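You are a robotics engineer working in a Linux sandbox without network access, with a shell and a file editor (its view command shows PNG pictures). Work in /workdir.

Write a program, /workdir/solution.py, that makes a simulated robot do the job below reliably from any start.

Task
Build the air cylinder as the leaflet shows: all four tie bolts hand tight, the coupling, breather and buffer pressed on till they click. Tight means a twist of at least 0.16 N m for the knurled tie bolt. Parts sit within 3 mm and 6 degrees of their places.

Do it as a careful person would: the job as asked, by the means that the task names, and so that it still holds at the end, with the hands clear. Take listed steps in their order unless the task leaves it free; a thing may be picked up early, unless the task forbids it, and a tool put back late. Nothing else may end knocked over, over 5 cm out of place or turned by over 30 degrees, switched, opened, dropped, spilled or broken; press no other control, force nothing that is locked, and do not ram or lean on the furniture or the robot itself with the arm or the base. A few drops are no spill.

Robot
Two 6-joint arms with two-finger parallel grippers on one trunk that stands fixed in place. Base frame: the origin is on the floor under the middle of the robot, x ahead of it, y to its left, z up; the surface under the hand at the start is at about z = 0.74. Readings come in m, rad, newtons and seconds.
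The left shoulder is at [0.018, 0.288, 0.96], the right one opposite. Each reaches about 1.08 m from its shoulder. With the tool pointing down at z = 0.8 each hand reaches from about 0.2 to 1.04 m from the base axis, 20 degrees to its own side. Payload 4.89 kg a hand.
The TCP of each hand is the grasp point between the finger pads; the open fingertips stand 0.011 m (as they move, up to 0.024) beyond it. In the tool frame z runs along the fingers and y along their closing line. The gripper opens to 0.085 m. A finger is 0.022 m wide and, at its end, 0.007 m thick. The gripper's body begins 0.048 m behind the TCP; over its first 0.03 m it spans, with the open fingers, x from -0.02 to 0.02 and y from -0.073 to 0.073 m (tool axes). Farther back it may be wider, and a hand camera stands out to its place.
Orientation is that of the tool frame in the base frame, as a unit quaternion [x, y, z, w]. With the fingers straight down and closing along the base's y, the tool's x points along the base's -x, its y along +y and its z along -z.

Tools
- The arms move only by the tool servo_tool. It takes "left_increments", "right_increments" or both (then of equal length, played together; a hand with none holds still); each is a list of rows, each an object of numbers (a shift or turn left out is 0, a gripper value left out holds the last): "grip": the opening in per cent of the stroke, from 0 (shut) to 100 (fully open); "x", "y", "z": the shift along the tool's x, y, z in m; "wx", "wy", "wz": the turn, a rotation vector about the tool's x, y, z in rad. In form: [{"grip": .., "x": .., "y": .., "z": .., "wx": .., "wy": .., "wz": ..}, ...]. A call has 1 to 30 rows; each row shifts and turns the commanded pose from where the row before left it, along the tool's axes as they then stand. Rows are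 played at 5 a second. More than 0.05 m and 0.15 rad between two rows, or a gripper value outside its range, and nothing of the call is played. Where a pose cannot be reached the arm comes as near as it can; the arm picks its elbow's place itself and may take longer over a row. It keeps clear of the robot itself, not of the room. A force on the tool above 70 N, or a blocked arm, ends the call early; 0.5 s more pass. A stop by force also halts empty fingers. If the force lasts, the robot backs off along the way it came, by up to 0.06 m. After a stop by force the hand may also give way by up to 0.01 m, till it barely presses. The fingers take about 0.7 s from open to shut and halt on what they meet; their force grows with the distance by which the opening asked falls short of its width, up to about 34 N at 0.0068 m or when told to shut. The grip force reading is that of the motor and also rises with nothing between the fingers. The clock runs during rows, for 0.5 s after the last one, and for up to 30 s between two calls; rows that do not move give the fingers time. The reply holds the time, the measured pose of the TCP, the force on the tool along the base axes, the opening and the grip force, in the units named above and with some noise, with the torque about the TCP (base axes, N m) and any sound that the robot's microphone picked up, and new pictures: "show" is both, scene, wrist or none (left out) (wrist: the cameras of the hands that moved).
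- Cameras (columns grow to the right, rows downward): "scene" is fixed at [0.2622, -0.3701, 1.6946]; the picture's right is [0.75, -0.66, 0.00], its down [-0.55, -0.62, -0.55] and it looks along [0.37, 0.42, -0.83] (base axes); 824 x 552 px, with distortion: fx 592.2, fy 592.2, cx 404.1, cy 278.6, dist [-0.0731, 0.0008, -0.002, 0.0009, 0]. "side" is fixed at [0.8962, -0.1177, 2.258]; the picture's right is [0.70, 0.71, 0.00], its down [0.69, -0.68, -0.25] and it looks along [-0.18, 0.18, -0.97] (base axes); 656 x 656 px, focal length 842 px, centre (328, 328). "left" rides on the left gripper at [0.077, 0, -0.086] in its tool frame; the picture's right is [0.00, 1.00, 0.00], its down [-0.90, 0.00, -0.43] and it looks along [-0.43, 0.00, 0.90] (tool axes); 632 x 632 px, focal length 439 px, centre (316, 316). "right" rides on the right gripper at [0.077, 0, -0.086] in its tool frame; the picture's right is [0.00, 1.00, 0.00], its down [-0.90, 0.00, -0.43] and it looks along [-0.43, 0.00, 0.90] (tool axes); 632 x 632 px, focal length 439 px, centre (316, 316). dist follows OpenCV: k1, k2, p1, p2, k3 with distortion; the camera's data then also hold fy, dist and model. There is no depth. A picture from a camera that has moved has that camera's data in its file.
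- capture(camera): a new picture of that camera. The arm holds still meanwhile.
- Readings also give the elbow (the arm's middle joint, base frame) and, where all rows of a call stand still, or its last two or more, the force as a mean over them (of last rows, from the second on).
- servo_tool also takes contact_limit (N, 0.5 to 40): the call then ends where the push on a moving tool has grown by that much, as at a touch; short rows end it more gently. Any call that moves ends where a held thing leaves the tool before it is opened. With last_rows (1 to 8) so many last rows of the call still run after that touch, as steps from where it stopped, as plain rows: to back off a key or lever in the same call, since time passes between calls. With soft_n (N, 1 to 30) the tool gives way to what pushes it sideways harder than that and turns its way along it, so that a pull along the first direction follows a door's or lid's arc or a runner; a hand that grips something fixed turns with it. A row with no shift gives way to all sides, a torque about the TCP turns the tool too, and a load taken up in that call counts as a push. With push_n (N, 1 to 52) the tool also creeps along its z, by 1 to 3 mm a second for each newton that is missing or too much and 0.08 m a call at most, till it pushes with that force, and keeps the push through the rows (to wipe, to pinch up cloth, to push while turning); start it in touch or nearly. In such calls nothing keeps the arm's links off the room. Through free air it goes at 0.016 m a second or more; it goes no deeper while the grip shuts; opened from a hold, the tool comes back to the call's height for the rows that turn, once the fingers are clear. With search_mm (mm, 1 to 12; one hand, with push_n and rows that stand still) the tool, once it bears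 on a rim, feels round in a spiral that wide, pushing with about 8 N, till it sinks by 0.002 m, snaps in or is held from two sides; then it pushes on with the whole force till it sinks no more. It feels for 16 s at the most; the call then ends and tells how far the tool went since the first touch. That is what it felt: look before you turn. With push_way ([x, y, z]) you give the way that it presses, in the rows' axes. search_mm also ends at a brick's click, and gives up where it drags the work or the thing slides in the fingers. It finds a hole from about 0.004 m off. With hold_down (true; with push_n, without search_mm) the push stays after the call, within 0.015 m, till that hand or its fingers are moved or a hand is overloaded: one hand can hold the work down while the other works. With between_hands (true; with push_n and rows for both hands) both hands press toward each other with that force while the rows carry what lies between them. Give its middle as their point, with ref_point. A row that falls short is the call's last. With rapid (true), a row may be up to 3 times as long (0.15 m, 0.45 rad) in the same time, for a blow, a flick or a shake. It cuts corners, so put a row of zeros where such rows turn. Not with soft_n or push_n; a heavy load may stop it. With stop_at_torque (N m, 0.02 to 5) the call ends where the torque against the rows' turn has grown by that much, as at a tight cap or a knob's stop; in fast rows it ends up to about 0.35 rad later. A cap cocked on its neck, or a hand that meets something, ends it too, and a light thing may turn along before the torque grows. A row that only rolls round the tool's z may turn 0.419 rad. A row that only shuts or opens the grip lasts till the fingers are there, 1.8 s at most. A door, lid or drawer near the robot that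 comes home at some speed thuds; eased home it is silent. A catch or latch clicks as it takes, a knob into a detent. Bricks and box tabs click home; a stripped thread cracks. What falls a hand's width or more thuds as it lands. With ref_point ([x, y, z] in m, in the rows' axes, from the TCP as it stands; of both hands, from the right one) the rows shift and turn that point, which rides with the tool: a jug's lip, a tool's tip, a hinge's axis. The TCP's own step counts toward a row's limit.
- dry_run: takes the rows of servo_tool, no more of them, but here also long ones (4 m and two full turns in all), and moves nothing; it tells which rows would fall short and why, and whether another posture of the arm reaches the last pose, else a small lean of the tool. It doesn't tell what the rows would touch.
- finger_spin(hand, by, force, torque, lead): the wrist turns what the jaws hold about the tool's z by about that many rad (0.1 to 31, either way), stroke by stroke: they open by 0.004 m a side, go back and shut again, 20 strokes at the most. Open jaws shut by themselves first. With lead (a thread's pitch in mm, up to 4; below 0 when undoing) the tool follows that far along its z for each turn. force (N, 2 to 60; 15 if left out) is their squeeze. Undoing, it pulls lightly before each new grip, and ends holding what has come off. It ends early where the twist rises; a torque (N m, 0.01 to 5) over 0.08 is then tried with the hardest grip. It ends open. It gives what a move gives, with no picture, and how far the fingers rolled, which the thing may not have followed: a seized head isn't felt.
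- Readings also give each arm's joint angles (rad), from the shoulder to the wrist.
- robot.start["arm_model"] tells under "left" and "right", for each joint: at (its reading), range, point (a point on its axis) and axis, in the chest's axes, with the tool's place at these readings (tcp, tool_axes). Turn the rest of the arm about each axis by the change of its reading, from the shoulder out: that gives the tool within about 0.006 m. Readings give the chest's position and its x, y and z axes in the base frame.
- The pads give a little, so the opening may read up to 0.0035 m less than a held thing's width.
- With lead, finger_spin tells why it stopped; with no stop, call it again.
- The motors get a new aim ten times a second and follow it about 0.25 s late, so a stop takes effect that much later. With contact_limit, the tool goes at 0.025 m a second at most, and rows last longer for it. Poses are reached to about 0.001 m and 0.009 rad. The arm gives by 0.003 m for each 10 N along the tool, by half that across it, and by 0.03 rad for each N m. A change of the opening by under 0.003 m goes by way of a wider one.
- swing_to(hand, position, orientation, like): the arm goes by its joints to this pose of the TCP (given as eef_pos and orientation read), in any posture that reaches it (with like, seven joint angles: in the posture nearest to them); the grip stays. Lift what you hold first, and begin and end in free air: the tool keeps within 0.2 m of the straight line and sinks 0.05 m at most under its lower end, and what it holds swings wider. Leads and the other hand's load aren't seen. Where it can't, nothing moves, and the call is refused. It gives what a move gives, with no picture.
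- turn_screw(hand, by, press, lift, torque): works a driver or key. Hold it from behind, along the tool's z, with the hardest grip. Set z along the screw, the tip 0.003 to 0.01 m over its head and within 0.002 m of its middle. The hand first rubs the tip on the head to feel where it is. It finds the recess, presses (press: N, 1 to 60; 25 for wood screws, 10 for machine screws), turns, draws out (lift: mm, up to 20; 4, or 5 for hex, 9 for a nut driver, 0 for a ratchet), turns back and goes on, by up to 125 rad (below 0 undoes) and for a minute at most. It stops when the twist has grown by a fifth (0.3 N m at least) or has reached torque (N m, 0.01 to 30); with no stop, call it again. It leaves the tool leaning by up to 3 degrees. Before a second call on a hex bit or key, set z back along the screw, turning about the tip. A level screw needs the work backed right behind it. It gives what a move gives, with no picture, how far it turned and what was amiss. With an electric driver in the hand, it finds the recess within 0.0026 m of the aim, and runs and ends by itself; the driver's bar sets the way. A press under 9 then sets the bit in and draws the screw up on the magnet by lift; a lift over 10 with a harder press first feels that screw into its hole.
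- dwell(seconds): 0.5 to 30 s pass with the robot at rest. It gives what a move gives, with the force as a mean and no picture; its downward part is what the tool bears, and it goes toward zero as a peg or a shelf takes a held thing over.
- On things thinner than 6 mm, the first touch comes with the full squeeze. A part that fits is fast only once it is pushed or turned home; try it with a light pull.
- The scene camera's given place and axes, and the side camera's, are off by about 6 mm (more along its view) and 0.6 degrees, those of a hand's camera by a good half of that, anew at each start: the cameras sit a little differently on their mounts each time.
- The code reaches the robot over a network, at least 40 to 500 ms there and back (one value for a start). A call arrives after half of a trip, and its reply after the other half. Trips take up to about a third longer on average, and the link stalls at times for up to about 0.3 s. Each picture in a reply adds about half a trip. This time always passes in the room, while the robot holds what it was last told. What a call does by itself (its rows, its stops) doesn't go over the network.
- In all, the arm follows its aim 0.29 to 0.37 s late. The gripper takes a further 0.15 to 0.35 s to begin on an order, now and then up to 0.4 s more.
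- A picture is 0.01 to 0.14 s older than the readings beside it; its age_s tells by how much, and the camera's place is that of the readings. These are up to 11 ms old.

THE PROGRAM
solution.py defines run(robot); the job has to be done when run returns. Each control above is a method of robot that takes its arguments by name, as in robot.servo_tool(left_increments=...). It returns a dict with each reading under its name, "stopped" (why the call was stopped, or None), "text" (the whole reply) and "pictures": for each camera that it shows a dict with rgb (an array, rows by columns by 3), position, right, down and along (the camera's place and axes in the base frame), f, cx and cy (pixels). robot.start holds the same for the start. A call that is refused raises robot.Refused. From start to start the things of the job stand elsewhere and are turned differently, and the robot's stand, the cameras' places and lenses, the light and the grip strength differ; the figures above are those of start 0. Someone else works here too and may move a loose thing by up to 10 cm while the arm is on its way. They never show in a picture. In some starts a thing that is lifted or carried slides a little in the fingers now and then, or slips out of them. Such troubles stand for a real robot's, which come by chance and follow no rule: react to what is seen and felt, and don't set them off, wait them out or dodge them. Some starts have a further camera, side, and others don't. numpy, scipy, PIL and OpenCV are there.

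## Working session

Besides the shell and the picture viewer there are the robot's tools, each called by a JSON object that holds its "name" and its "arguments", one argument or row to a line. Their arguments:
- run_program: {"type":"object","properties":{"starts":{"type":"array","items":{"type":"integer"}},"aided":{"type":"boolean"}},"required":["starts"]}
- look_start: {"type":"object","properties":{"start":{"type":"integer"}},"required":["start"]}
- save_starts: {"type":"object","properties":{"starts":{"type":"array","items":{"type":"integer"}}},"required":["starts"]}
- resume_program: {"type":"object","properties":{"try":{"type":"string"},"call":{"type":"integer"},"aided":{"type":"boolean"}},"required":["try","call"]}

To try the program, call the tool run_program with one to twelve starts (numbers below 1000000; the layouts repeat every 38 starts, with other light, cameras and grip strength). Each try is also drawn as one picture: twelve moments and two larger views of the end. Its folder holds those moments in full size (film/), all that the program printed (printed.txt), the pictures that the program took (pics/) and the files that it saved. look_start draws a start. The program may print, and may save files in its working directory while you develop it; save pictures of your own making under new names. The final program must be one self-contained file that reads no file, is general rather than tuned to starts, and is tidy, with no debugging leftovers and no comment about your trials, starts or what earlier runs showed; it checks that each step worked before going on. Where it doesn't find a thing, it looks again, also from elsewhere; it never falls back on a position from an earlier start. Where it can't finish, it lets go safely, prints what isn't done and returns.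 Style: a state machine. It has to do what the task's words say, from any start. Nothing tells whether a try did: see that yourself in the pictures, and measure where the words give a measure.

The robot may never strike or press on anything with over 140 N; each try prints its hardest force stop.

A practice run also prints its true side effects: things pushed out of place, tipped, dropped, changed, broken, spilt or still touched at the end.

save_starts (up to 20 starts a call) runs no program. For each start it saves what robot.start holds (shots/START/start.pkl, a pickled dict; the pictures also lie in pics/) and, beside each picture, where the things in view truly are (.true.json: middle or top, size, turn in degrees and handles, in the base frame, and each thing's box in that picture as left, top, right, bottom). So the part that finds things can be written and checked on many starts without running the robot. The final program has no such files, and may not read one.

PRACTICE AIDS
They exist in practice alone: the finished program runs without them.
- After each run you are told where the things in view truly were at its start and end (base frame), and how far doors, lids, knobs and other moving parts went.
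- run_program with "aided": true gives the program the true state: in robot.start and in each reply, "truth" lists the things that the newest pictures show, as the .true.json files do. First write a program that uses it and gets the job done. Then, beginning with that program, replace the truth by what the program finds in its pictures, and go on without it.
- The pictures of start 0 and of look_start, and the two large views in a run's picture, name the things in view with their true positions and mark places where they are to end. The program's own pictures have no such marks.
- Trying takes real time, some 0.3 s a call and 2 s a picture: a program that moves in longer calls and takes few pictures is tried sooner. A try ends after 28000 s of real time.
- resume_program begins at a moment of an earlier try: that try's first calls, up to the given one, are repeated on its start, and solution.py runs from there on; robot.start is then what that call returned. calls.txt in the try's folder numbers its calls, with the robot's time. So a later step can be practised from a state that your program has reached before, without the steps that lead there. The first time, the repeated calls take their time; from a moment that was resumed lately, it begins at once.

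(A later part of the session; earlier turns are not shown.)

```bash
cd /workdir; cat > tmp/geo.py <<'E'
import json,numpy as np,cv2,glob
def ray(c,u,v):
    x,y=(u-c['cx'])/c['f'],(v-c['cy'])/c['f']
    if 'dist' in c:
        K=np.array([[c['f'],0,c['cx']],[0,c['f'],c['cy']],[0,0,1]])
        x,y=cv2.undistortPoints(np.array([[[u,v]]],float),K,np.array(c['dist'],float))[0,0]
    d=x*np.array(c['right'])+y*np.array(c['down'])+np.array(c['along'])
    return np.array(c['position']),d/np.linalg.norm(d)
def tri(rs):
    A=sum(np.eye(3)-np.outer(d,d) for o,d in rs); b=sum((np.eye(3)-np.outer(d,d))@o for o,d in rs)
    return np.linalg.solve(A,b)
def onz(c,u,v,z):
    o,d=ray(c,u,v); return o+d*(z-o[2])/d[2]
if __name__=='__main__':
    sc=json.load(open('start0/pics/000_scene.json')); sd=json.load(open('start0/pics/000_side.json'))
    print(tri([ray(sc,552,26),ray(sd,647,525)]),tri([ray(sc,478,147),ray(sd,548,451)]),onz(sd,349,598,.74),onz(sc,580,271,.74))
    print(onz(sd,502,139,.74),onz(sd,18,603,.74),onz(sc,429,30,.74),onz(sd,362,439,.776))
    for i in range(28):
        T={}
        for f in glob.glob(f'shots/{i}/pics/*.true.json'):
            for t in json.load(open(f))['things']:
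                T[t['name']]=t
        print(i,' '.join(f"{k.split()[-1][:6]}({T[k]['centre'][0]:.2f},{T[k]['centre'][1]:.2f})" for k in sorted(T)))
    print(T.get('cylinder base'))
E
python3 tmp/geo.py
```

```text
[1.20036975 0.23723734 0.99764896] [1.05951515 0.27979044 0.72541898] [ 0.98312985 -0.15294118  0.74      ] [ 0.95428133 -0.10770055  0.74      ]
[0.58451281 0.67441734 0.74      ] [ 0.5893076  -0.56265944  0.74      ] [1.27377337 0.67514704 0.74      ] [0.80883178 0.0527859  0.776     ]
0 stand(0.81,-0.24) breath(0.65,-0.38) ring(0.69,-0.25) barrel(0.65,0.04) head(0.82,0.46) board(0.69,-0.22) coupli(0.67,-0.05) bolt(0.80,-0.31) piston(0.64,0.29) spring(0.68,0.38) buffer(0.77,-0.09) bush(0.89,-0.04) tube(0.67,0.46)
1 breath(0.68,-0.39) ring(0.77,-0.28) barrel(0.70,0.40) base(0.85,0.00) head(0.93,0.15) board(0.77,-0.25) coupli(0.71,-0.02) bolt(0.87,-0.32) piston(0.79,0.33) spring(0.71,0.18) buffer(0.83,0.18) bush(0.98,-0.25) tube(0.77,0.16)
2 breath(0.86,-0.57) ring(0.77,-0.44) barrel(0.71,0.04) base(0.85,-0.10) head(1.02,0.12) board(0.78,-0.42) coupli(0.96,-0.20) bolt(0.91,-0.47) piston(0.73,0.18) spring(0.81,0.24) buffer(0.82,0.02) bush(0.67,-0.31) tube(0.90,0.01)
3 breath(0.66,-0.17) ring(0.74,-0.20) barrel(0.81,0.41) base(0.85,0.10) head(0.95,0.45) board(0.74,-0.17) coupli(0.97,-0.22) bolt(0.87,-0.27) piston(0.73,0.24) spring(0.81,0.56) buffer(0.82,0.23) bush(0.91,-0.04) tube(0.96,0.23)
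4 breath(0.65,-0.04) ring(0.70,-0.33) barrel(0.92,-0.08) base(0.80,0.00) head(0.74,0.19) board(0.70,-0.30) coupli(0.60,0.02) bolt(0.90,-0.31) piston(0.76,0.42) spring(0.70,0.34) buffer(0.82,-0.39) bush(0.80,-0.46) tube(0.87,0.16)
5 breath(0.67,-0.04) ring(0.80,-0.44) barrel(0.70,0.07) head(0.90,0.34) board(0.81,-0.42) coupli(0.68,-0.25) bolt(0.94,-0.42) piston(0.87,0.06) spring(0.75,0.26) buffer(0.80,0.05) bush(0.65,-0.40) tube(0.76,0.32)
6 breath(0.61,-0.28) ring(0.73,-0.22) barrel(0.97,0.11) base(0.80,0.05) head(0.94,0.21) board(0.73,-0.20) coupli(0.70,0.00) bolt(0.94,-0.27) piston(0.66,0.06) spring(0.80,0.37) buffer(0.70,0.19) bush(0.62,-0.02) tube(0.76,0.18)
7 stand(0.81,-0.29) breath(0.97,-0.38) ring(0.72,-0.36) barrel(0.95,-0.01) head(0.77,0.39) board(0.72,-0.33) coupli(0.69,-0.17) bolt(0.81,-0.36) piston(0.63,0.20) spring(0.79,0.23) buffer(0.96,-0.27) bush(0.61,-0.05) tube(0.79,0.16)
8 breath(0.61,0.05) ring(0.68,-0.27) barrel(0.94,0.05) base(0.80,0.00) head(0.95,0.32) board(0.68,-0.24) coupli(0.60,-0.03) bolt(0.83,-0.28) piston(0.85,0.24) spring(0.65,0.28) buffer(0.62,-0.29) bush(0.77,-0.47) tube(0.70,0.14)
9 breath(0.74,-0.14) ring(0.82,-0.41) barrel(0.91,0.18) head(1.10,0.27) board(0.82,-0.38) coupli(0.73,0.00) bolt(0.92,-0.45) piston(0.82,0.12) spring(0.76,0.28) buffer(0.96,-0.22) bush(0.79,-0.15) tube(0.74,0.33)
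10 breath(1.00,0.02) ring(0.74,-0.23) barrel(0.85,0.57) base(0.85,0.10) head(0.90,0.34) board(0.74,-0.21) coupli(0.77,-0.04) bolt(0.85,-0.30) piston(0.94,0.23) spring(0.80,0.33) buffer(0.70,0.12) bush(0.93,-0.06) tube(0.67,0.23)
11 breath(0.65,0.16) ring(0.74,-0.23) barrel(0.80,0.38) base(0.80,0.05) head(0.97,0.22) board(0.74,-0.21) coupli(0.67,-0.02) bolt(0.93,-0.34) piston(0.81,0.26) spring(0.77,0.50) buffer(0.66,0.04) bush(0.68,-0.41) tube(0.76,0.20)
12 stand(0.86,-0.20) breath(0.73,0.22) ring(0.72,-0.21) barrel(0.65,0.09) head(0.89,0.35) board(0.72,-0.18) coupli(0.77,-0.04) bolt(0.90,-0.27) piston(0.67,0.35) spring(0.90,0.49) buffer(0.62,-0.18) bush(0.64,-0.02) tube(0.89,0.21)
13 stand(0.82,-0.08) breath(0.91,0.03) ring(0.69,-0.12) barrel(0.62,0.38) head(0.95,0.49) board(0.69,-0.10) coupli(0.91,0.17) bolt(0.82,-0.15) piston(0.87,0.38) spring(0.71,0.50) buffer(0.65,0.27) bush(0.82,-0.22) tube(0.65,0.19)
14 breath(0.93,-0.49) ring(0.77,-0.45) barrel(0.84,0.06) base(0.80,-0.10) head(0.81,0.31) coupli(0.69,0.01) bolt(0.88,-0.42) piston(0.80,0.13) spring(0.93,0.25) buffer(0.65,-0.29) bush(0.71,-0.22) tube(0.72,0.13)
15 stand(0.81,-0.34) breath(0.95,-0.29) ring(0.67,-0.37) barrel(0.64,0.00) head(0.78,0.13) board(0.67,-0.34) coupli(0.82,-0.51) bolt(0.80,-0.42) piston(0.97,0.16) spring(0.85,0.27) buffer(0.73,-0.18) bush(0.69,-0.50) tube(0.87,0.16)
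16 breath(0.69,-0.03) ring(0.67,-0.27) barrel(0.69,0.24) base(0.80,0.05) head(0.66,0.05) board(0.66,-0.25) coupli(0.95,-0.24) bolt(0.81,-0.30) piston(0.83,0.39) spring(0.63,0.48) buffer(0.79,-0.36) bush(0.91,-0.35) tube(0.76,0.21)
17 breath(0.62,-0.47) ring(0.77,-0.39) barrel(0.71,0.22) base(0.80,-0.10) head(0.65,0.36) board(0.76,-0.36) coupli(0.70,-0.21) bolt(0.90,-0.37) piston(0.92,-0.01) spring(0.90,0.21) buffer(0.68,-0.15) bush(0.90,-0.49) tube(0.67,0.04)
18 breath(0.69,0.22) ring(0.69,-0.18) barrel(0.66,0.42) base(0.80,0.10) head(0.78,0.31) board(0.69,-0.15) coupli(0.66,-0.30) bolt(0.81,-0.23) piston(0.93,0.14) spring(0.77,0.53) buffer(0.68,0.01) bush(0.90,-0.23) tube(0.64,0.28)
19 breath(0.92,-0.28) ring(0.78,-0.44) barrel(0.74,-0.06) base(0.85,-0.10) head(0.91,0.19) board(0.78,-0.42) coupli(0.74,-0.17) bolt(0.88,-0.49) piston(0.70,0.25) spring(0.96,0.02) buffer(0.96,-0.10) bush(0.71,-0.51) tube(0.80,0.03)
20 breath(0.68,-0.17) ring(0.74,-0.41) barrel(0.66,0.17) base(0.80,-0.10) head(0.88,0.30) board(0.74,-0.39) coupli(0.65,-0.46) bolt(0.96,-0.44) piston(0.74,0.32) spring(0.63,0.04) buffer(0.64,-0.38) bush(0.67,-0.34) tube(0.92,-0.01)
21 breath(0.72,-0.09) ring(0.70,-0.34) barrel(0.93,0.10) head(0.82,0.23) board(0.70,-0.32) coupli(0.83,-0.17) bolt(0.87,-0.42) piston(0.71,-0.04) spring(0.69,0.10) buffer(0.71,0.04) bush(0.89,-0.50) tube(0.67,0.04)
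22 breath(0.93,-0.17) ring(0.73,-0.33) barrel(0.92,-0.10) base(0.80,0.00) head(0.77,0.22) board(0.72,-0.30) coupli(0.94,-0.41) bolt(0.84,-0.36) piston(0.69,0.51) spring(0.97,0.28) buffer(0.80,-0.14) bush(0.63,-0.29) tube(0.71,0.11)
23 stand(0.83,-0.17) breath(0.62,0.01) ring(0.72,-0.27) barrel(0.73,0.23) head(0.81,0.48) board(0.72,-0.24) coupli(0.91,0.02) bolt(0.81,-0.25) piston(0.92,0.16) spring(0.66,0.33) buffer(0.69,0.11) bush(0.61,-0.12) tube(0.63,0.39)
24 breath(0.85,-0.22) ring(0.74,-0.05) barrel(0.80,0.51) base(0.80,0.20) head(0.66,0.33) board(0.74,-0.03) coupli(0.84,0.08) bolt(0.86,-0.14) piston(0.70,0.45) spring(0.83,0.36) buffer(0.66,0.13) bush(0.81,-0.22) tube(0.95,0.21)
25 breath(0.65,-0.25) ring(0.75,-0.28) barrel(0.67,0.40) base(0.80,0.05) head(0.77,0.38) board(0.74,-0.26) coupli(0.80,-0.06) bolt(0.86,-0.30) piston(0.67,0.05) spring(0.80,0.48) buffer(0.91,0.08) bush(0.75,-0.07) tube(0.92,0.34)
26 breath(0.69,-0.01) ring(0.69,-0.27) barrel(0.65,0.05) base(0.80,0.00) head(0.91,0.41) board(0.69,-0.25) coupli(0.73,0.12) bolt(0.89,-0.37) piston(0.84,0.18) spring(0.67,0.44) buffer(0.64,0.20) bush(0.85,-0.13) tube(0.76,0.38)
27 stand(0.87,-0.20) breath(0.73,-0.04) ring(0.77,-0.26) barrel(0.71,0.45) head(0.88,0.36) board(0.77,-0.23) coupli(0.96,0.07) bolt(0.88,-0.27) piston(0.92,0.20) spring(0.70,0.22) buffer(0.70,-0.32) bush(0.67,0.00) tube(0.78,0.21)
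None
```

```bash
cd /workdir; mkdir -p dev; cat > dev/xlib.py <<'E'
import numpy as np, cv2, json, pickle
from scipy.spatial.transform import Rotation as Rot
DOWN = np.diag([-1.0, 1.0, -1.0])
def rz(a): return Rot.from_rotvec([0,0,a]).as_matrix()
def ry(a): return Rot.from_rotvec([0,a,0]).as_matrix()
def rx(a): return Rot.from_rotvec([a,0,0]).as_matrix()
class X:
    def __init__(s, robot):
        s.r = robot; s.last = robot.start
    def pose(s, h):
        return np.array(s.last[h+'_eef_pos']), Rot.from_quat(s.last[h+'_orientation']).as_matrix()
    def rows(s, h, p, R=None, grip=None, step=0.04, turn=0.13):
        p0, R0 = s.pose(h); R = R0 if R is None else R
        p = np.array(p, float)
        w = Rot.from_matrix(R0.T@R).as_rotvec()
        n = int(max(1, np.ceil(np.linalg.norm(p-p0)/step), np.ceil(np.linalg.norm(w)/turn)))
        out=[]
        for i in range(n):
            Ri = R0@Rot.from_rotvec(w*i/n).as_matrix()
            d = Ri.T@(p-p0)/n
            r = dict(zip(('x','y','z','wx','wy','wz'), map(float,[*d,*(w/n)])))
            if grip is not None: r['grip']=grip
            out.append(r)
        return out
    def servo(s, h, rows, **k):
        s.last = s.r.servo_tool(**{h+'_increments':rows}, **k); return s.last
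    def go(s, h, p, R=None, grip=None, step=0.04, turn=0.13, **k):
        rows = s.rows(h,p,R,grip,step,turn)
        for i in range(0,len(rows),30):
            s.servo(h, rows[i:i+30], **k)
            if s.last['stopped']: break
        s.rep(h, 'go %s'%np.round(p,4))
        return s.last
    def rep(s,h,tag=''):
        l=s.last
        extra=[x for x in l['text'].split('\n') if not x.startswith(('left_','right_','chest','t:'))]
        print(tag,'t',l['t'],l[h+'_eef_pos'],l[h+'_orientation'],'F',l[h+'_wrist_force'],'T',l[h+'_wrist_torque'],'gap',l[h+'_finger_gap'],l[h+'_finger_force'],l['stopped'],extra)
    def cap(s,c):
        r=s.r.capture(camera=c)
        return r['pictures'][c]
E
cat dev/xlib.py > solution.py; cat >> solution.py <<'E'
def run(robot):
    x=X(robot)
    print([a for a in dir(robot) if not a.startswith('_')])
    bl=np.array([1.06,0.28,0.74]); u=np.array([-0.215,-0.977,0]); back=np.array([0.977,-0.215,0])
    v=back*0.5+np.array([0,0,0.866]); n=-back*0.866+np.array([0,0,0.5])
    R=rz(np.arctan2(back[1],back[0]))@ry(-np.radians(42))@DOWN
    cam=np.array([0.077,0,-0.086])
    def view(a,b,d):
        c=bl+u*a+v*b+n*d
        x.go('left',c-R@cam,R); x.cap('left')
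    view(0.215,0.2,0.36)
    print(robot.capture(camera='scene')['text'])
    for a,b in[(0.1,0.25),(0.22,0.25),(0.34,0.25),(0.34,0.12),(0.22,0.12),(0.1,0.12)]:
        view(a,b,0.18)
E
```

```text
(no output)
```

{"name": "run_program", "arguments": {
  "starts": [0],
  "aided": true
}}

```text
start 0: the program ran to its end; ended at 17 s after 15 calls; force stops 0; side effects: none; picture: runs/003_start0/film.png
truly, at the start (base frame, m): cushion ring middle [0.692, -0.249, 0.766], turned -84.0 degrees; cylinder barrel middle [0.652, 0.037, 0.782], turned -165.0 degrees; piston middle [0.641, 0.288, 0.798], turned -4.0 degrees; stop tube middle [0.671, 0.462, 0.751], turned 80.0 degrees; return spring middle [0.675, 0.383, 0.767], turned 155.0 degrees; cylinder head middle [0.817, 0.457, 0.755], turned -24.0 degrees; rod bush middle [0.894, -0.043, 0.748], turned 3.0 degrees; knurled tie bolt middle [0.816, -0.161, 0.81], turned -96.0 degrees; knurled tie bolt middle [0.813, -0.211, 0.81], turned -96.0 degrees; knurled tie bolt middle [0.807, -0.263, 0.81], turned -96.0 degrees; knurled tie bolt middle [0.802, -0.311, 0.81], turned -96.0 degrees; inlet coupling middle [0.671, -0.051, 0.758], turned 125.0 degrees; breather middle [0.65, -0.378, 0.755], turned 5.0 degrees; rod buffer middle [0.766, -0.088, 0.748], turned -147.0 degrees; fittings board middle [0.689, -0.224, 0.754], turned -84.0 degrees; bolt stand middle [0.809, -0.237, 0.765], turned -96.0 degrees
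truly, at the end (base frame, m): cushion ring middle [0.692, -0.249, 0.766], turned -84.0 degrees; cylinder barrel middle [0.652, 0.037, 0.782], turned -165.0 degrees; piston middle [0.641, 0.288, 0.798], turned -4.0 degrees; stop tube middle [0.671, 0.462, 0.751], turned 80.0 degrees; return spring middle [0.675, 0.383, 0.767], turned 155.0 degrees; cylinder head middle [0.817, 0.457, 0.755], turned -24.0 degrees; rod bush middle [0.894, -0.043, 0.748], turned 3.0 degrees; knurled tie bolt middle [0.816, -0.161, 0.81], turned -96.0 degrees; knurled tie bolt middle [0.813, -0.211, 0.81], turned -96.0 degrees; knurled tie bolt middle [0.807, -0.263, 0.81], turned -96.0 degrees; knurled tie bolt middle [0.802, -0.311, 0.81], turned -96.0 degrees; inlet coupling middle [0.671, -0.051, 0.758], turned 125.0 degrees; breather middle [0.65, -0.378, 0.755], turned 5.0 degrees; rod buffer middle [0.766, -0.088, 0.748], turned -147.0 degrees; leaflet middle [1.083, 0.042, 0.873], turned -107.0 degrees; cylinder base middle [0.8, 0.05, 0.758], turned -90.0 degrees
['Refused', 'start']
go [0.919  0.0908 1.0808] t 2.8 [0.9216, 0.0931, 1.0812] [0.101, 0.929, -0.039, 0.353] F [-0.1, -0.4, 0.5] T [0.01, -0.02, -0.02] gap 0.0852 0.1 None ["left joints allow a turn about the tool's z of: [2.967, -2.967]"]
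taken
go [1.1204 0.1643 1.0341] t 5.5 [1.063, 0.1462, 1.0446] [0.101, 0.928, -0.038, 0.357] F [1.0, 0.5, 0.0] T [-0.03, -0.01, 0.01] gap 0.0852 0.0 None ['left hand out of reach, approached as far as the arm can: row 5 (row 5: joint 3 at its end (1 is at the shoulder); short by 0.02 m and 0.0 rad)', "left joints allow a turn about the tool's z of: [2.967, -3.142]"]
go [1.0946 0.047  1.0341] t 6.9 [1.0625, 0.1433, 1.0452] [0.101, 0.927, -0.038, 0.359] F [-0.1, 0.9, 0.2] T [0.02, -0.02, 0.0] gap 0.0852 0.0 None ['left hand out of reach, approached as far as the arm can: row 1 (row 1: joint 3 at its end (1 is at the shoulder); short by 0.033 m and 0.0 rad)', "left joints allow a turn about the tool's z of: [2.967, -2.967]"]
go [ 1.0688 -0.0702  1.0341] t 8.4 [1.0619, 0.1395, 1.0451] [0.101, 0.927, -0.038, 0.36] F [0.3, -0.7, -0.3] T [-0.04, 0.01, -0.01] gap 0.0852 0.0 None ['left hand out of reach, approached as far as the arm can: row 1 (row 1: joint 3 at its end (1 is at the shoulder); short by 0.032 m and 0.0 rad)', "left joints allow a turn about the tool's z of: [2.967, -2.967]"]
go [ 1.0053 -0.0562  0.9215] t 11.7 [1.006, -0.0472, 0.9238] [0.101, 0.927, -0.038, 0.36] F [-0.5, -0.8, 0.2] T [-0.01, 0.0, 0.0] gap 0.0852 0.0 None ['left hand out of reach, approached as far as the arm can: row 6 (row 6: joint 3 at its end (1 is at the shoulder); short by 0.01 m and 0.0 rad)', "left joints allow a turn about the tool's z of: [3.142, -2.967]"]
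go [1.0311 0.061  0.9215] t 14.4 [1.0321, 0.0582, 0.9252] [0.1, 0.928, -0.041, 0.357] F [-0.3, 1.0, -0.1] T [-0.02, 0.02, -0.02] gap 0.0852 0.0 None ["left joints allow a turn about the tool's z of: [2.967, -2.967]"]
go [1.0569 0.1782 0.9215] t 16.4 [1.0591, 0.1808, 0.9218] [0.102, 0.929, -0.04, 0.355] F [-1.4, 0.4, 0.1] T [0.02, 0.01, 0.01] gap 0.0852 0.1 None ["left joints allow a turn about the tool's z of: [2.967, -3.142]"]
```

```bash
cd /workdir; ls -R runs/003_start0 | head -70; cat runs/003_start0/calls.txt; python3 -c "
import cv2,glob,numpy as np
fs=sorted(glob.glob('runs/003_start0/pics/*left.png'));print(fs)
ims=[cv2.rotate(cv2.imread(f),cv2.ROTATE_180) for f in fs]
ims=[ims[i] for i in(-7,-6,-3,-2,-1,-1)]
cv2.imwrite('tmp/m.png',np.vstack([np.hstack(ims[i*3:i*3+3]) for i in range(2)]))
"
```

```text
runs/003_start0:
calls.txt
film
film.png
pics
printed.txt
solution.py

runs/003_start0/film:
00_0s.png
01_0s.png
02_3s.png
03_3s.png
04_3s.png
05_9s.png
06_9s.png
07_14s.png
08_14s.png
09_14s.png
10_17s.png
11_17s.png

runs/003_start0/pics:
000_left.json
000_left.png
000_right.json
000_right.png
000_scene.json
000_scene.png
000_side.json
000_side.png
002_left.json
002_left.png
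003_scene.json
003_scene.png
005_left.json
005_left.png
007_left.json
007_left.png
009_left.json
009_left.png
012_left.json
012_left.png
015_left.json
015_left.png
017_left.json
017_left.png
1 2.8 s servo_tool
2 3.1 s capture
3 3.5 s capture
4 5.5 s servo_tool
5 5.7 s capture
6 6.9 s servo_tool
7 7.2 s capture
8 8.4 s servo_tool
9 8.7 s capture
10 11.7 s servo_tool
11 11.9 s capture
12 14.4 s servo_tool
13 14.6 s capture
14 16.4 s servo_tool
15 16.7 s capture
['runs/003_start0/pics/000_left.png', 'runs/003_start0/pics/002_left.png', 'runs/003_start0/pics/005_left.png', 'runs/003_start0/pics/007_left.png', 'runs/003_start0/pics/009_left.png', 'runs/003_start0/pics/012_left.png', 'runs/003_start0/pics/015_left.png', 'runs/003_start0/pics/017_left.png']
```

View /workdir/tmp/m.png

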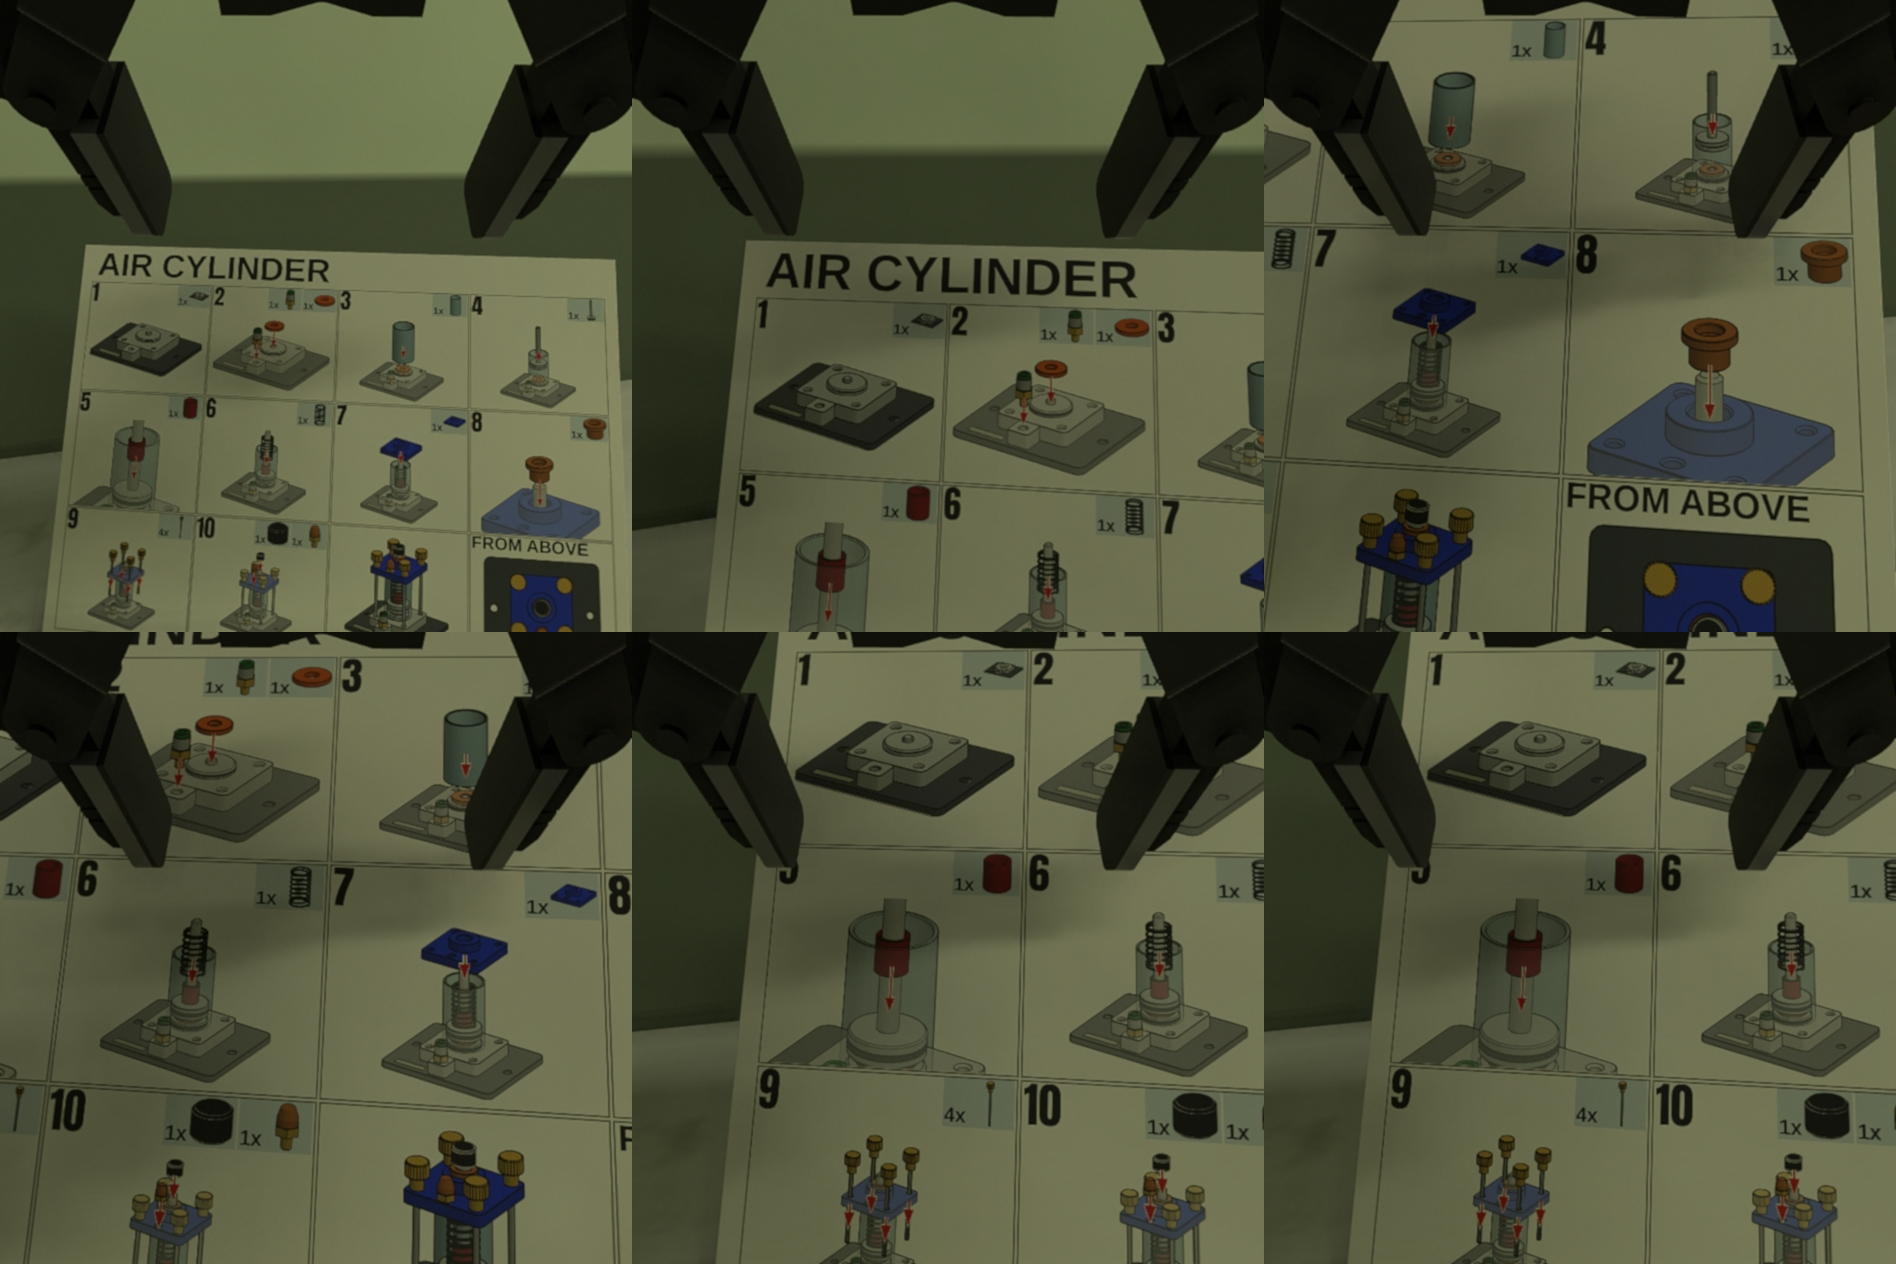

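```bash
cd /workdir; cat dev/xlib.py > solution.py; cat >> solution.py <<'E'
CAM=np.array([0.077,0,-0.086]); AL=np.array([-0.431,0,0.902])
def run(robot):
    x=X(robot)
    def look(h,t,d,elev,az=0,up=0.0):
        R=rz(az)@ry(-np.radians(64.5-elev))@DOWN
        c=np.array(t)-R@AL*d
        x.go(h,c-R@CAM,R); x.cap(h)
    bl=np.array([1.06,0.28,0.74]); u=np.array([-0.292,-0.956,0]); back=np.array([0.956,-0.292,0])
    v=back*0.5+np.array([0,0,0.866])
    look('left',bl+u*0.33+v*0.05,0.18,50,-0.3)
    look('left',bl+u*0.15+v*0.05,0.18,50,-0.3)
    x.go('left',[0.8,0.3,0.98],DOWN)
    look('left',[0.817,0.457,0.76],0.15,90)
    look('left',[0.817,0.457,0.76],0.17,60)
    x.go('left',[0.6,0.45,0.98],DOWN)
    look('right',[0.8,-0.1,0.77],0.3,90)
    look('right',[0.8,0.05,0.77],0.2,90)
    look('right',[0.8,0.05,0.77],0.15,90)
    look('right',[0.8,0.05,0.77],0.17,64.5)
    look('right',[0.894,-0.043,0.75],0.18,90)
    look('right',[0.894,-0.043,0.75],0.18,64.5)
    look('right',[0.766,-0.088,0.75],0.2,64.5)
    x.go('right',[0.7,0,0.9],DOWN)
    look('right',[0.652,0.037,0.825],0.15,90)
    look('right',[0.671,-0.051,0.825],0.15,90)
    look('right',[0.692,-0.249,0.766],0.19,80)
    look('right',[0.65,-0.378,0.755],0.17,80)
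    x.go('right',[0.6,-0.3,0.95],DOWN)
    look('right',[0.807,-0.263,0.87],0.16,70)
    look('right',[0.807,-0.263,0.87],0.17,20)
    look('right',[0.692,-0.249,0.78],0.2,25)
    look('right',[0.65,-0.378,0.775],0.17,20)
    x.go('right',[0.58,-0.2,0.85])
    look('right',[0.671,-0.051,0.78],0.2,20)
    look('right',[0.652,0.037,0.79],0.2,15)
    x.go('right',[0.55,0.037,0.95])
    x.go('right',[0.55,-0.4,1.0],DOWN)
    look('left',[0.671,0.42,0.76],0.17,85)
    x.go('left',[0.58,0.42,0.9])
    look('left',[0.671,0.42,0.79],0.18,15)
    x.go('left',[0.58,0.42,0.85])
    look('left',[0.641,0.288,0.81],0.19,12)
    x.go('left',[0.55,0.288,0.95])
    look('left',[0.641,0.288,0.856],0.15,90)
E
```

```text
(no output)
```

{"name": "run_program", "arguments": {
  "starts": [0],
  "aided": true
}}

```text
start 0: the program ran to its end; ended at 81 s after 60 calls; force stops 0; side effects: none; picture: runs/004_start0/film.png
truly, at the start (base frame, m): cushion ring middle [0.692, -0.249, 0.766], turned -84.0 degrees; cylinder barrel middle [0.652, 0.037, 0.782], turned -165.0 degrees; piston middle [0.641, 0.288, 0.798], turned -4.0 degrees; stop tube middle [0.671, 0.462, 0.751], turned 80.0 degrees; return spring middle [0.675, 0.383, 0.767], turned 155.0 degrees; cylinder head middle [0.817, 0.457, 0.755], turned -24.0 degrees; rod bush middle [0.894, -0.043, 0.748], turned 3.0 degrees; knurled tie bolt middle [0.816, -0.161, 0.81], turned -96.0 degrees; knurled tie bolt middle [0.813, -0.211, 0.81], turned -96.0 degrees; knurled tie bolt middle [0.807, -0.263, 0.81], turned -96.0 degrees; knurled tie bolt middle [0.802, -0.311, 0.81], turned -96.0 degrees; inlet coupling middle [0.671, -0.051, 0.758], turned 125.0 degrees; breather middle [0.65, -0.378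, 0.755], turned 5.0 degrees; rod buffer middle [0.766, -0.088, 0.748], turned -147.0 degrees; fittings board middle [0.689, -0.224, 0.754], turned -84.0 degrees; bolt stand middle [0.809, -0.237, 0.765], turned -96.0 degrees
truly, at the end (base frame, m): cushion ring middle [0.692, -0.249, 0.766], turned -84.0 degrees; cylinder barrel middle [0.652, 0.037, 0.782], turned -165.0 degrees; piston middle [0.641, 0.288, 0.798], turned -4.0 degrees; stop tube middle [0.671, 0.462, 0.751], turned 80.0 degrees; return spring middle [0.675, 0.383, 0.767], turned 155.0 degrees; cylinder head middle [0.817, 0.457, 0.755], turned -24.0 degrees; rod bush middle [0.894, -0.043, 0.748], turned 3.0 degrees; knurled tie bolt middle [0.816, -0.161, 0.81], turned -96.0 degrees; knurled tie bolt middle [0.813, -0.211, 0.81], turned -96.0 degrees; knurled tie bolt middle [0.807, -0.263, 0.81], turned -96.0 degrees; knurled tie bolt middle [0.802, -0.311, 0.81], turned -96.0 degrees; inlet coupling middle [0.671, -0.051, 0.758], turned 125.0 degrees; breather middle [0.65, -0.378, 0.755], turned 5.0 degrees; rod buffer middle [0.766, -0.088, 0.748], turned -147.0 degrees; cylinder base middle [0.8, 0.05, 0.758], turned -90.0 degrees; fittings board middle [0.689, -0.224, 0.754], turned -84.0 degrees
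376] F [-0.2, 0.0, -0.8] T [-0.02, 0.02, -0.02] gap 0.0851 0.0 None ["right joints allow a turn about the tool's z of: [2.793, -3.142]"]
go [ 0.5983 -0.051   0.8409] t 56.2 [0.5978, -0.0506, 0.8412] [-0.001, 0.925, 0.001, 0.38] F [0.0, -0.6, -0.6] T [0.0, 0.01, 0.01] gap 0.0851 0.1 None ["right joints allow a turn about the tool's z of: [2.618, -3.316]"]
go [0.5742 0.037  0.8443] t 58.0 [0.5767, 0.0369, 0.8431] [0.0, 0.909, 0.001, 0.417] F [-0.6, -0.1, 0.2] T [-0.02, -0.02, -0.01] gap 0.0851 0.1 None ["right joints allow a turn about the tool's z of: [2.443, -3.491]"]
go [0.55  0.037 0.95 ] t 60.7 [0.5498, 0.0369, 0.9514] [-0.001, 0.909, 0.002, 0.417] F [-0.4, 0.0, -1.1] T [-0.05, 0.0, -0.02] gap 0.0851 0.1 None ["right joints allow a turn about the tool's z of: [2.443, -3.491]"]
go [ 0.55 -0.4   1.  ] t 63.8 [0.5486, -0.3986, 1.0039] [-0.001, 1.0, 0.001, 0.003] F [-0.3, -0.3, 0.3] T [0.0, 0.0, -0.05] gap 0.0851 0.1 None ["right joints allow a turn about the tool's z of: [3.142, -2.793]"]
go [0.6981 0.42   0.8218] t 66.5 [0.6988, 0.4194, 0.8255] [0.001, 0.985, 0.0, -0.175] F [-0.3, 0.3, -0.6] T [0.0, -0.01, 0.0] gap 0.0852 0.0 None ["left joints allow a turn about the tool's z of: [2.793, -3.142]"]
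go [0.58 0.42 0.9 ] t 68.5 [0.5777, 0.4223, 0.8967] [0.001, 0.985, 0.0, -0.174] F [0.0, 0.4, -0.1] T [-0.02, 0.0, -0.01] gap 0.0852 0.1 None ["left joints allow a turn about the tool's z of: [2.793, -3.142]"]
go [0.6126 0.42   0.8392] t 72.2 [0.6138, 0.4183, 0.8388] [0.0, 0.91, 0.001, 0.415] F [-0.1, -1.1, -0.2] T [0.0, 0.01, -0.01] gap 0.0852 0.0 None ["left joints allow a turn about the tool's z of: [2.793, -3.316]"]
go [0.58 0.42 0.85] t 73.7 [0.5795, 0.4215, 0.8495] [0.0, 0.91, 0.001, 0.415] F [-0.2, -0.2, -0.9] T [0.0, -0.02, 0.02] gap 0.0852 0.1 None ["left joints allow a turn about the tool's z of: [2.793, -3.316]"]
go [0.5703 0.288  0.8581] t 75.3 [0.5704, 0.2848, 0.8583] [-0.002, 0.897, -0.001, 0.443] F [0.1, 0.2, -0.6] T [0.0, -0.02, -0.04] gap 0.0852 0.1 None ["left joints allow a turn about the tool's z of: [2.967, -2.967]"]
go [0.55  0.288 0.95 ] t 77.2 [0.5484, 0.2882, 0.9499] [-0.002, 0.897, -0.002, 0.442] F [1.1, -0.6, -0.1] T [0.0, -0.03, 0.02] gap 0.0852 0.0 None ["left joints allow a turn about the tool's z of: [2.967, -2.967]"]
go [0.6734 0.288  0.8952] t 80.2 [0.6748, 0.2892, 0.8958] [0.002, 0.975, 0.004, -0.222] F [-0.4, 0.0, 0.6] T [0.05, -0.04, -0.01] gap 0.0852 0.1 None ["left joints allow a turn about the tool's z of: [2.967, -2.967]"]
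```

```bash
cd /workdir; cat > dev/mont.py <<'E'
import cv2,glob,numpy as np,sys,os
def bright(im,g=0.6):
    im=im.astype(np.float32)/255
    return (np.clip(im*1.3,0,1)**g*255).astype(np.uint8)
def mont(ims,cols,out='tmp/m.png'):
    h=max(i.shape[0] for i in ims); w=max(i.shape[1] for i in ims)
    rows=-(-len(ims)//cols)
    M=np.zeros((rows*h,cols*w,3),np.uint8)
    for k,i in enumerate(ims):
        if i.ndim==2: i=np.dstack([i]*3)
        M[k//cols*h:k//cols*h+i.shape[0],k%cols*w:k%cols*w+i.shape[1]]=i
    cv2.imwrite(out,M)
def crop(f,c=(316,316),r=150,size=450,rot=True,label=None):
    im=cv2.imread(f); im=cv2.getRectSubPix(im,(2*r,2*r),(c[0]-.5,c[1]-.5))
    im=bright(cv2.resize(im,(size,size),interpolation=cv2.INTER_CUBIC if size>2*r else cv2.INTER_AREA))
    if rot: im=cv2.rotate(im,cv2.ROTATE_180)
    cv2.putText(im,label or os.path.basename(f)[:-4],(3,14),0,0.5,(0,0,255),1); return im
E
python3 -c "
import sys; sys.path.insert(0,'dev')
from mont import *
fs=sorted(glob.glob('runs/004_start0/pics/*.png'))[4:]
print(len(fs))
mont([crop(f,r=170,size=400) for f in fs],5)
"
```

```text
25
```

View /workdir/tmp/m.png

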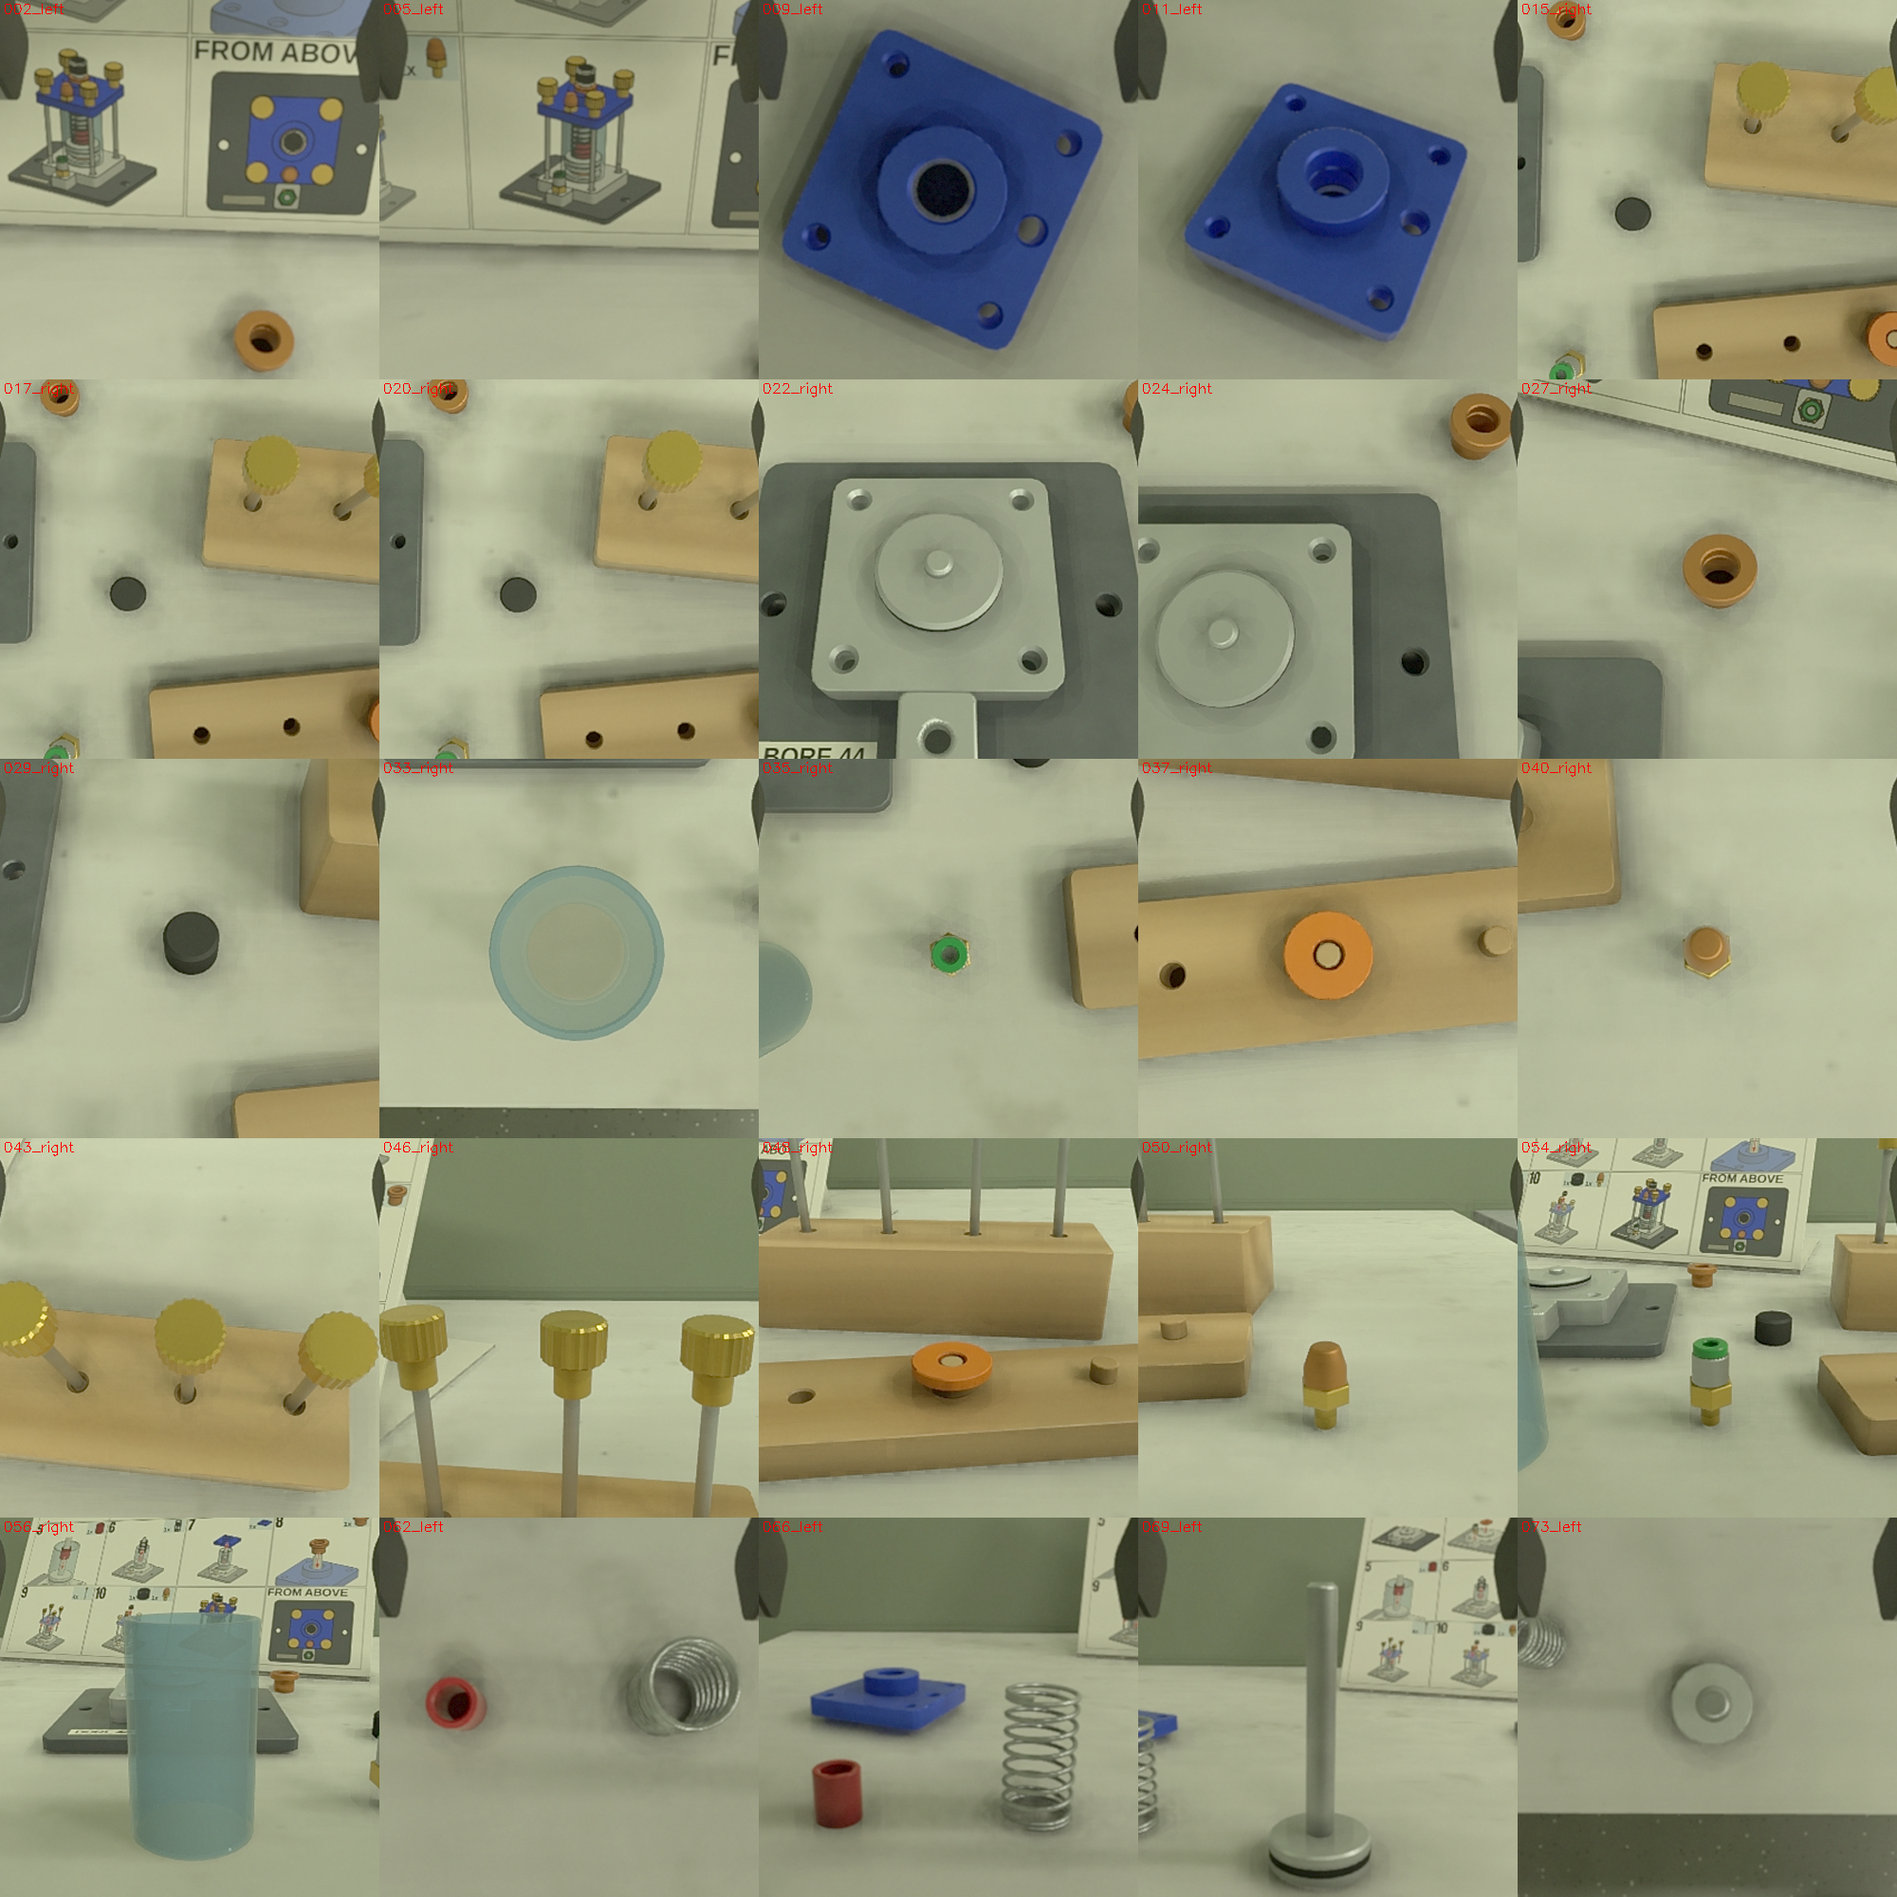

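```bash
cd /workdir; cat >> dev/xlib.py <<'E'
def ik(h,p,R):
    s=-1 if h=='left' else 1
    z=R[:,2]; w=np.array(p)-0.242*z-np.array([0.06,-s*0.42,0.96])
    phi=np.arctan2(w[1],w[0])-np.arcsin(s*0.134/np.hypot(*w[:2]))
    e=np.array([np.cos(phi),np.sin(phi),0]); n=np.array([-e[1],e[0],0])
    d=np.cross(z,n); d/=np.linalg.norm(d); w=w-0.1*d
    L=np.hypot(w@e,w[2])
    q3=np.arccos(np.clip((L*L-.425**2-.392**2)/(2*.425*.392),-1,1))
    q6=np.arctan2(np.cross(d,-R[:,0])@z,-d@R[:,0])
    return L,phi,q3,q6*s
CAM=np.array([0.077,0,-0.086]); AL=np.array([-0.431,0,0.902])
E
cat dev/xlib.py > solution.py; cat >> solution.py <<'E'
def run(robot):
    x=X(robot); h='left'
    def rep(h,tag=''):
        l=x.last; p,R=x.pose(h)
        extra=[x for x in l['text'].split('\n') if not x.startswith(('left_','right_','chest','t:')) and 'allow a turn' not in x]
        print(tag,l['t'],np.round(p*1000,1),np.round(Rot.from_matrix(R@DOWN).as_rotvec(),3),l[h+'_wrist_force'],l[h+'_finger_gap'],'q3',l[h+'_joint angles'][3],l[h+'_joint angles'][6],np.round(ik(h,p,R),3)[[0,2,3]],l['stopped'] or '',extra or '')
    x.rep=rep
    x.go('right',[0.5,-0.4,1.0],DOWN)
    x.go(h,[0.75,0.2,0.85],DOWN)
    for i in range(2): x.last=robot.dwell(seconds=0.5); rep(h,'dwell')
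    x.servo(h,[{}]); rep(h,'zero')
    x.go(h,[0.85,0.25,0.80],DOWN)
    for i in range(2): x.servo(h,[{}]); rep(h,'zero')
    for i in range(3): x.go(h,[0.85,0.25,0.80],DOWN)
    for d in (0.0003,0.0003,0.0003,-0.0003,-0.0003,-0.0003): x.servo(h,[{'y':d,'x':-d}]); rep(h,'d%s'%d)
    for g in (100,60,25,0):
        x.go(h,[0.85,0.25,0.772],DOWN,grip=g); x.servo(h,[{}]*4)
        x.go(h,[0.85,0.25,0.745],DOWN,step=0.001,contact_limit=3)
        x.last=robot.dwell(seconds=0.5); rep(h,'dwell')
    x.go(h,[0.85,0.25,0.9],DOWN,grip=100)
    for r in (0.92,0.94,0.947,0.955):
        x.go(h,[r,0.25,0.9],DOWN,step=0.02);x.go(h,[r,0.25,0.9],DOWN)
    x.rep=lambda *a:None
    log=[]
    for h in ('left','right'):
        for az,el,d,off in [(0,64.5,0.2,0),(0,40,0.2,0),(0,64.5,0.33,0.1),(1.3,64.5,0.2,0),(2.3,85,0.2,0),(0,50,0.3,-0.08),(-1.3,64.5,0.2,0),(-2.3,85,0.2,0),(0,50,0.3,0.05)]:
            R=rz(az)@ry(-np.radians(64.5-el))@DOWN
            c=np.array([0.78,0.05+off,0.77])-R@AL*d; p=c-R@CAM
            while ik(h,p,R)[0]>0.80: p[:2]+=0.005*(np.array([0.06,0.42 if h=='left' else -0.42])-p[:2])
            x.go(h,p,R); x.servo(h,[{}]*3,show='wrist'); rep(h,'cal'); log.append((h,x.last))
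        x.go(h,[0.5,0.4 if h=='left' else -0.4,1.0],DOWN)
    pickle.dump(log,open('cal.pkl','wb'))
E
```

```text
(no output)
```

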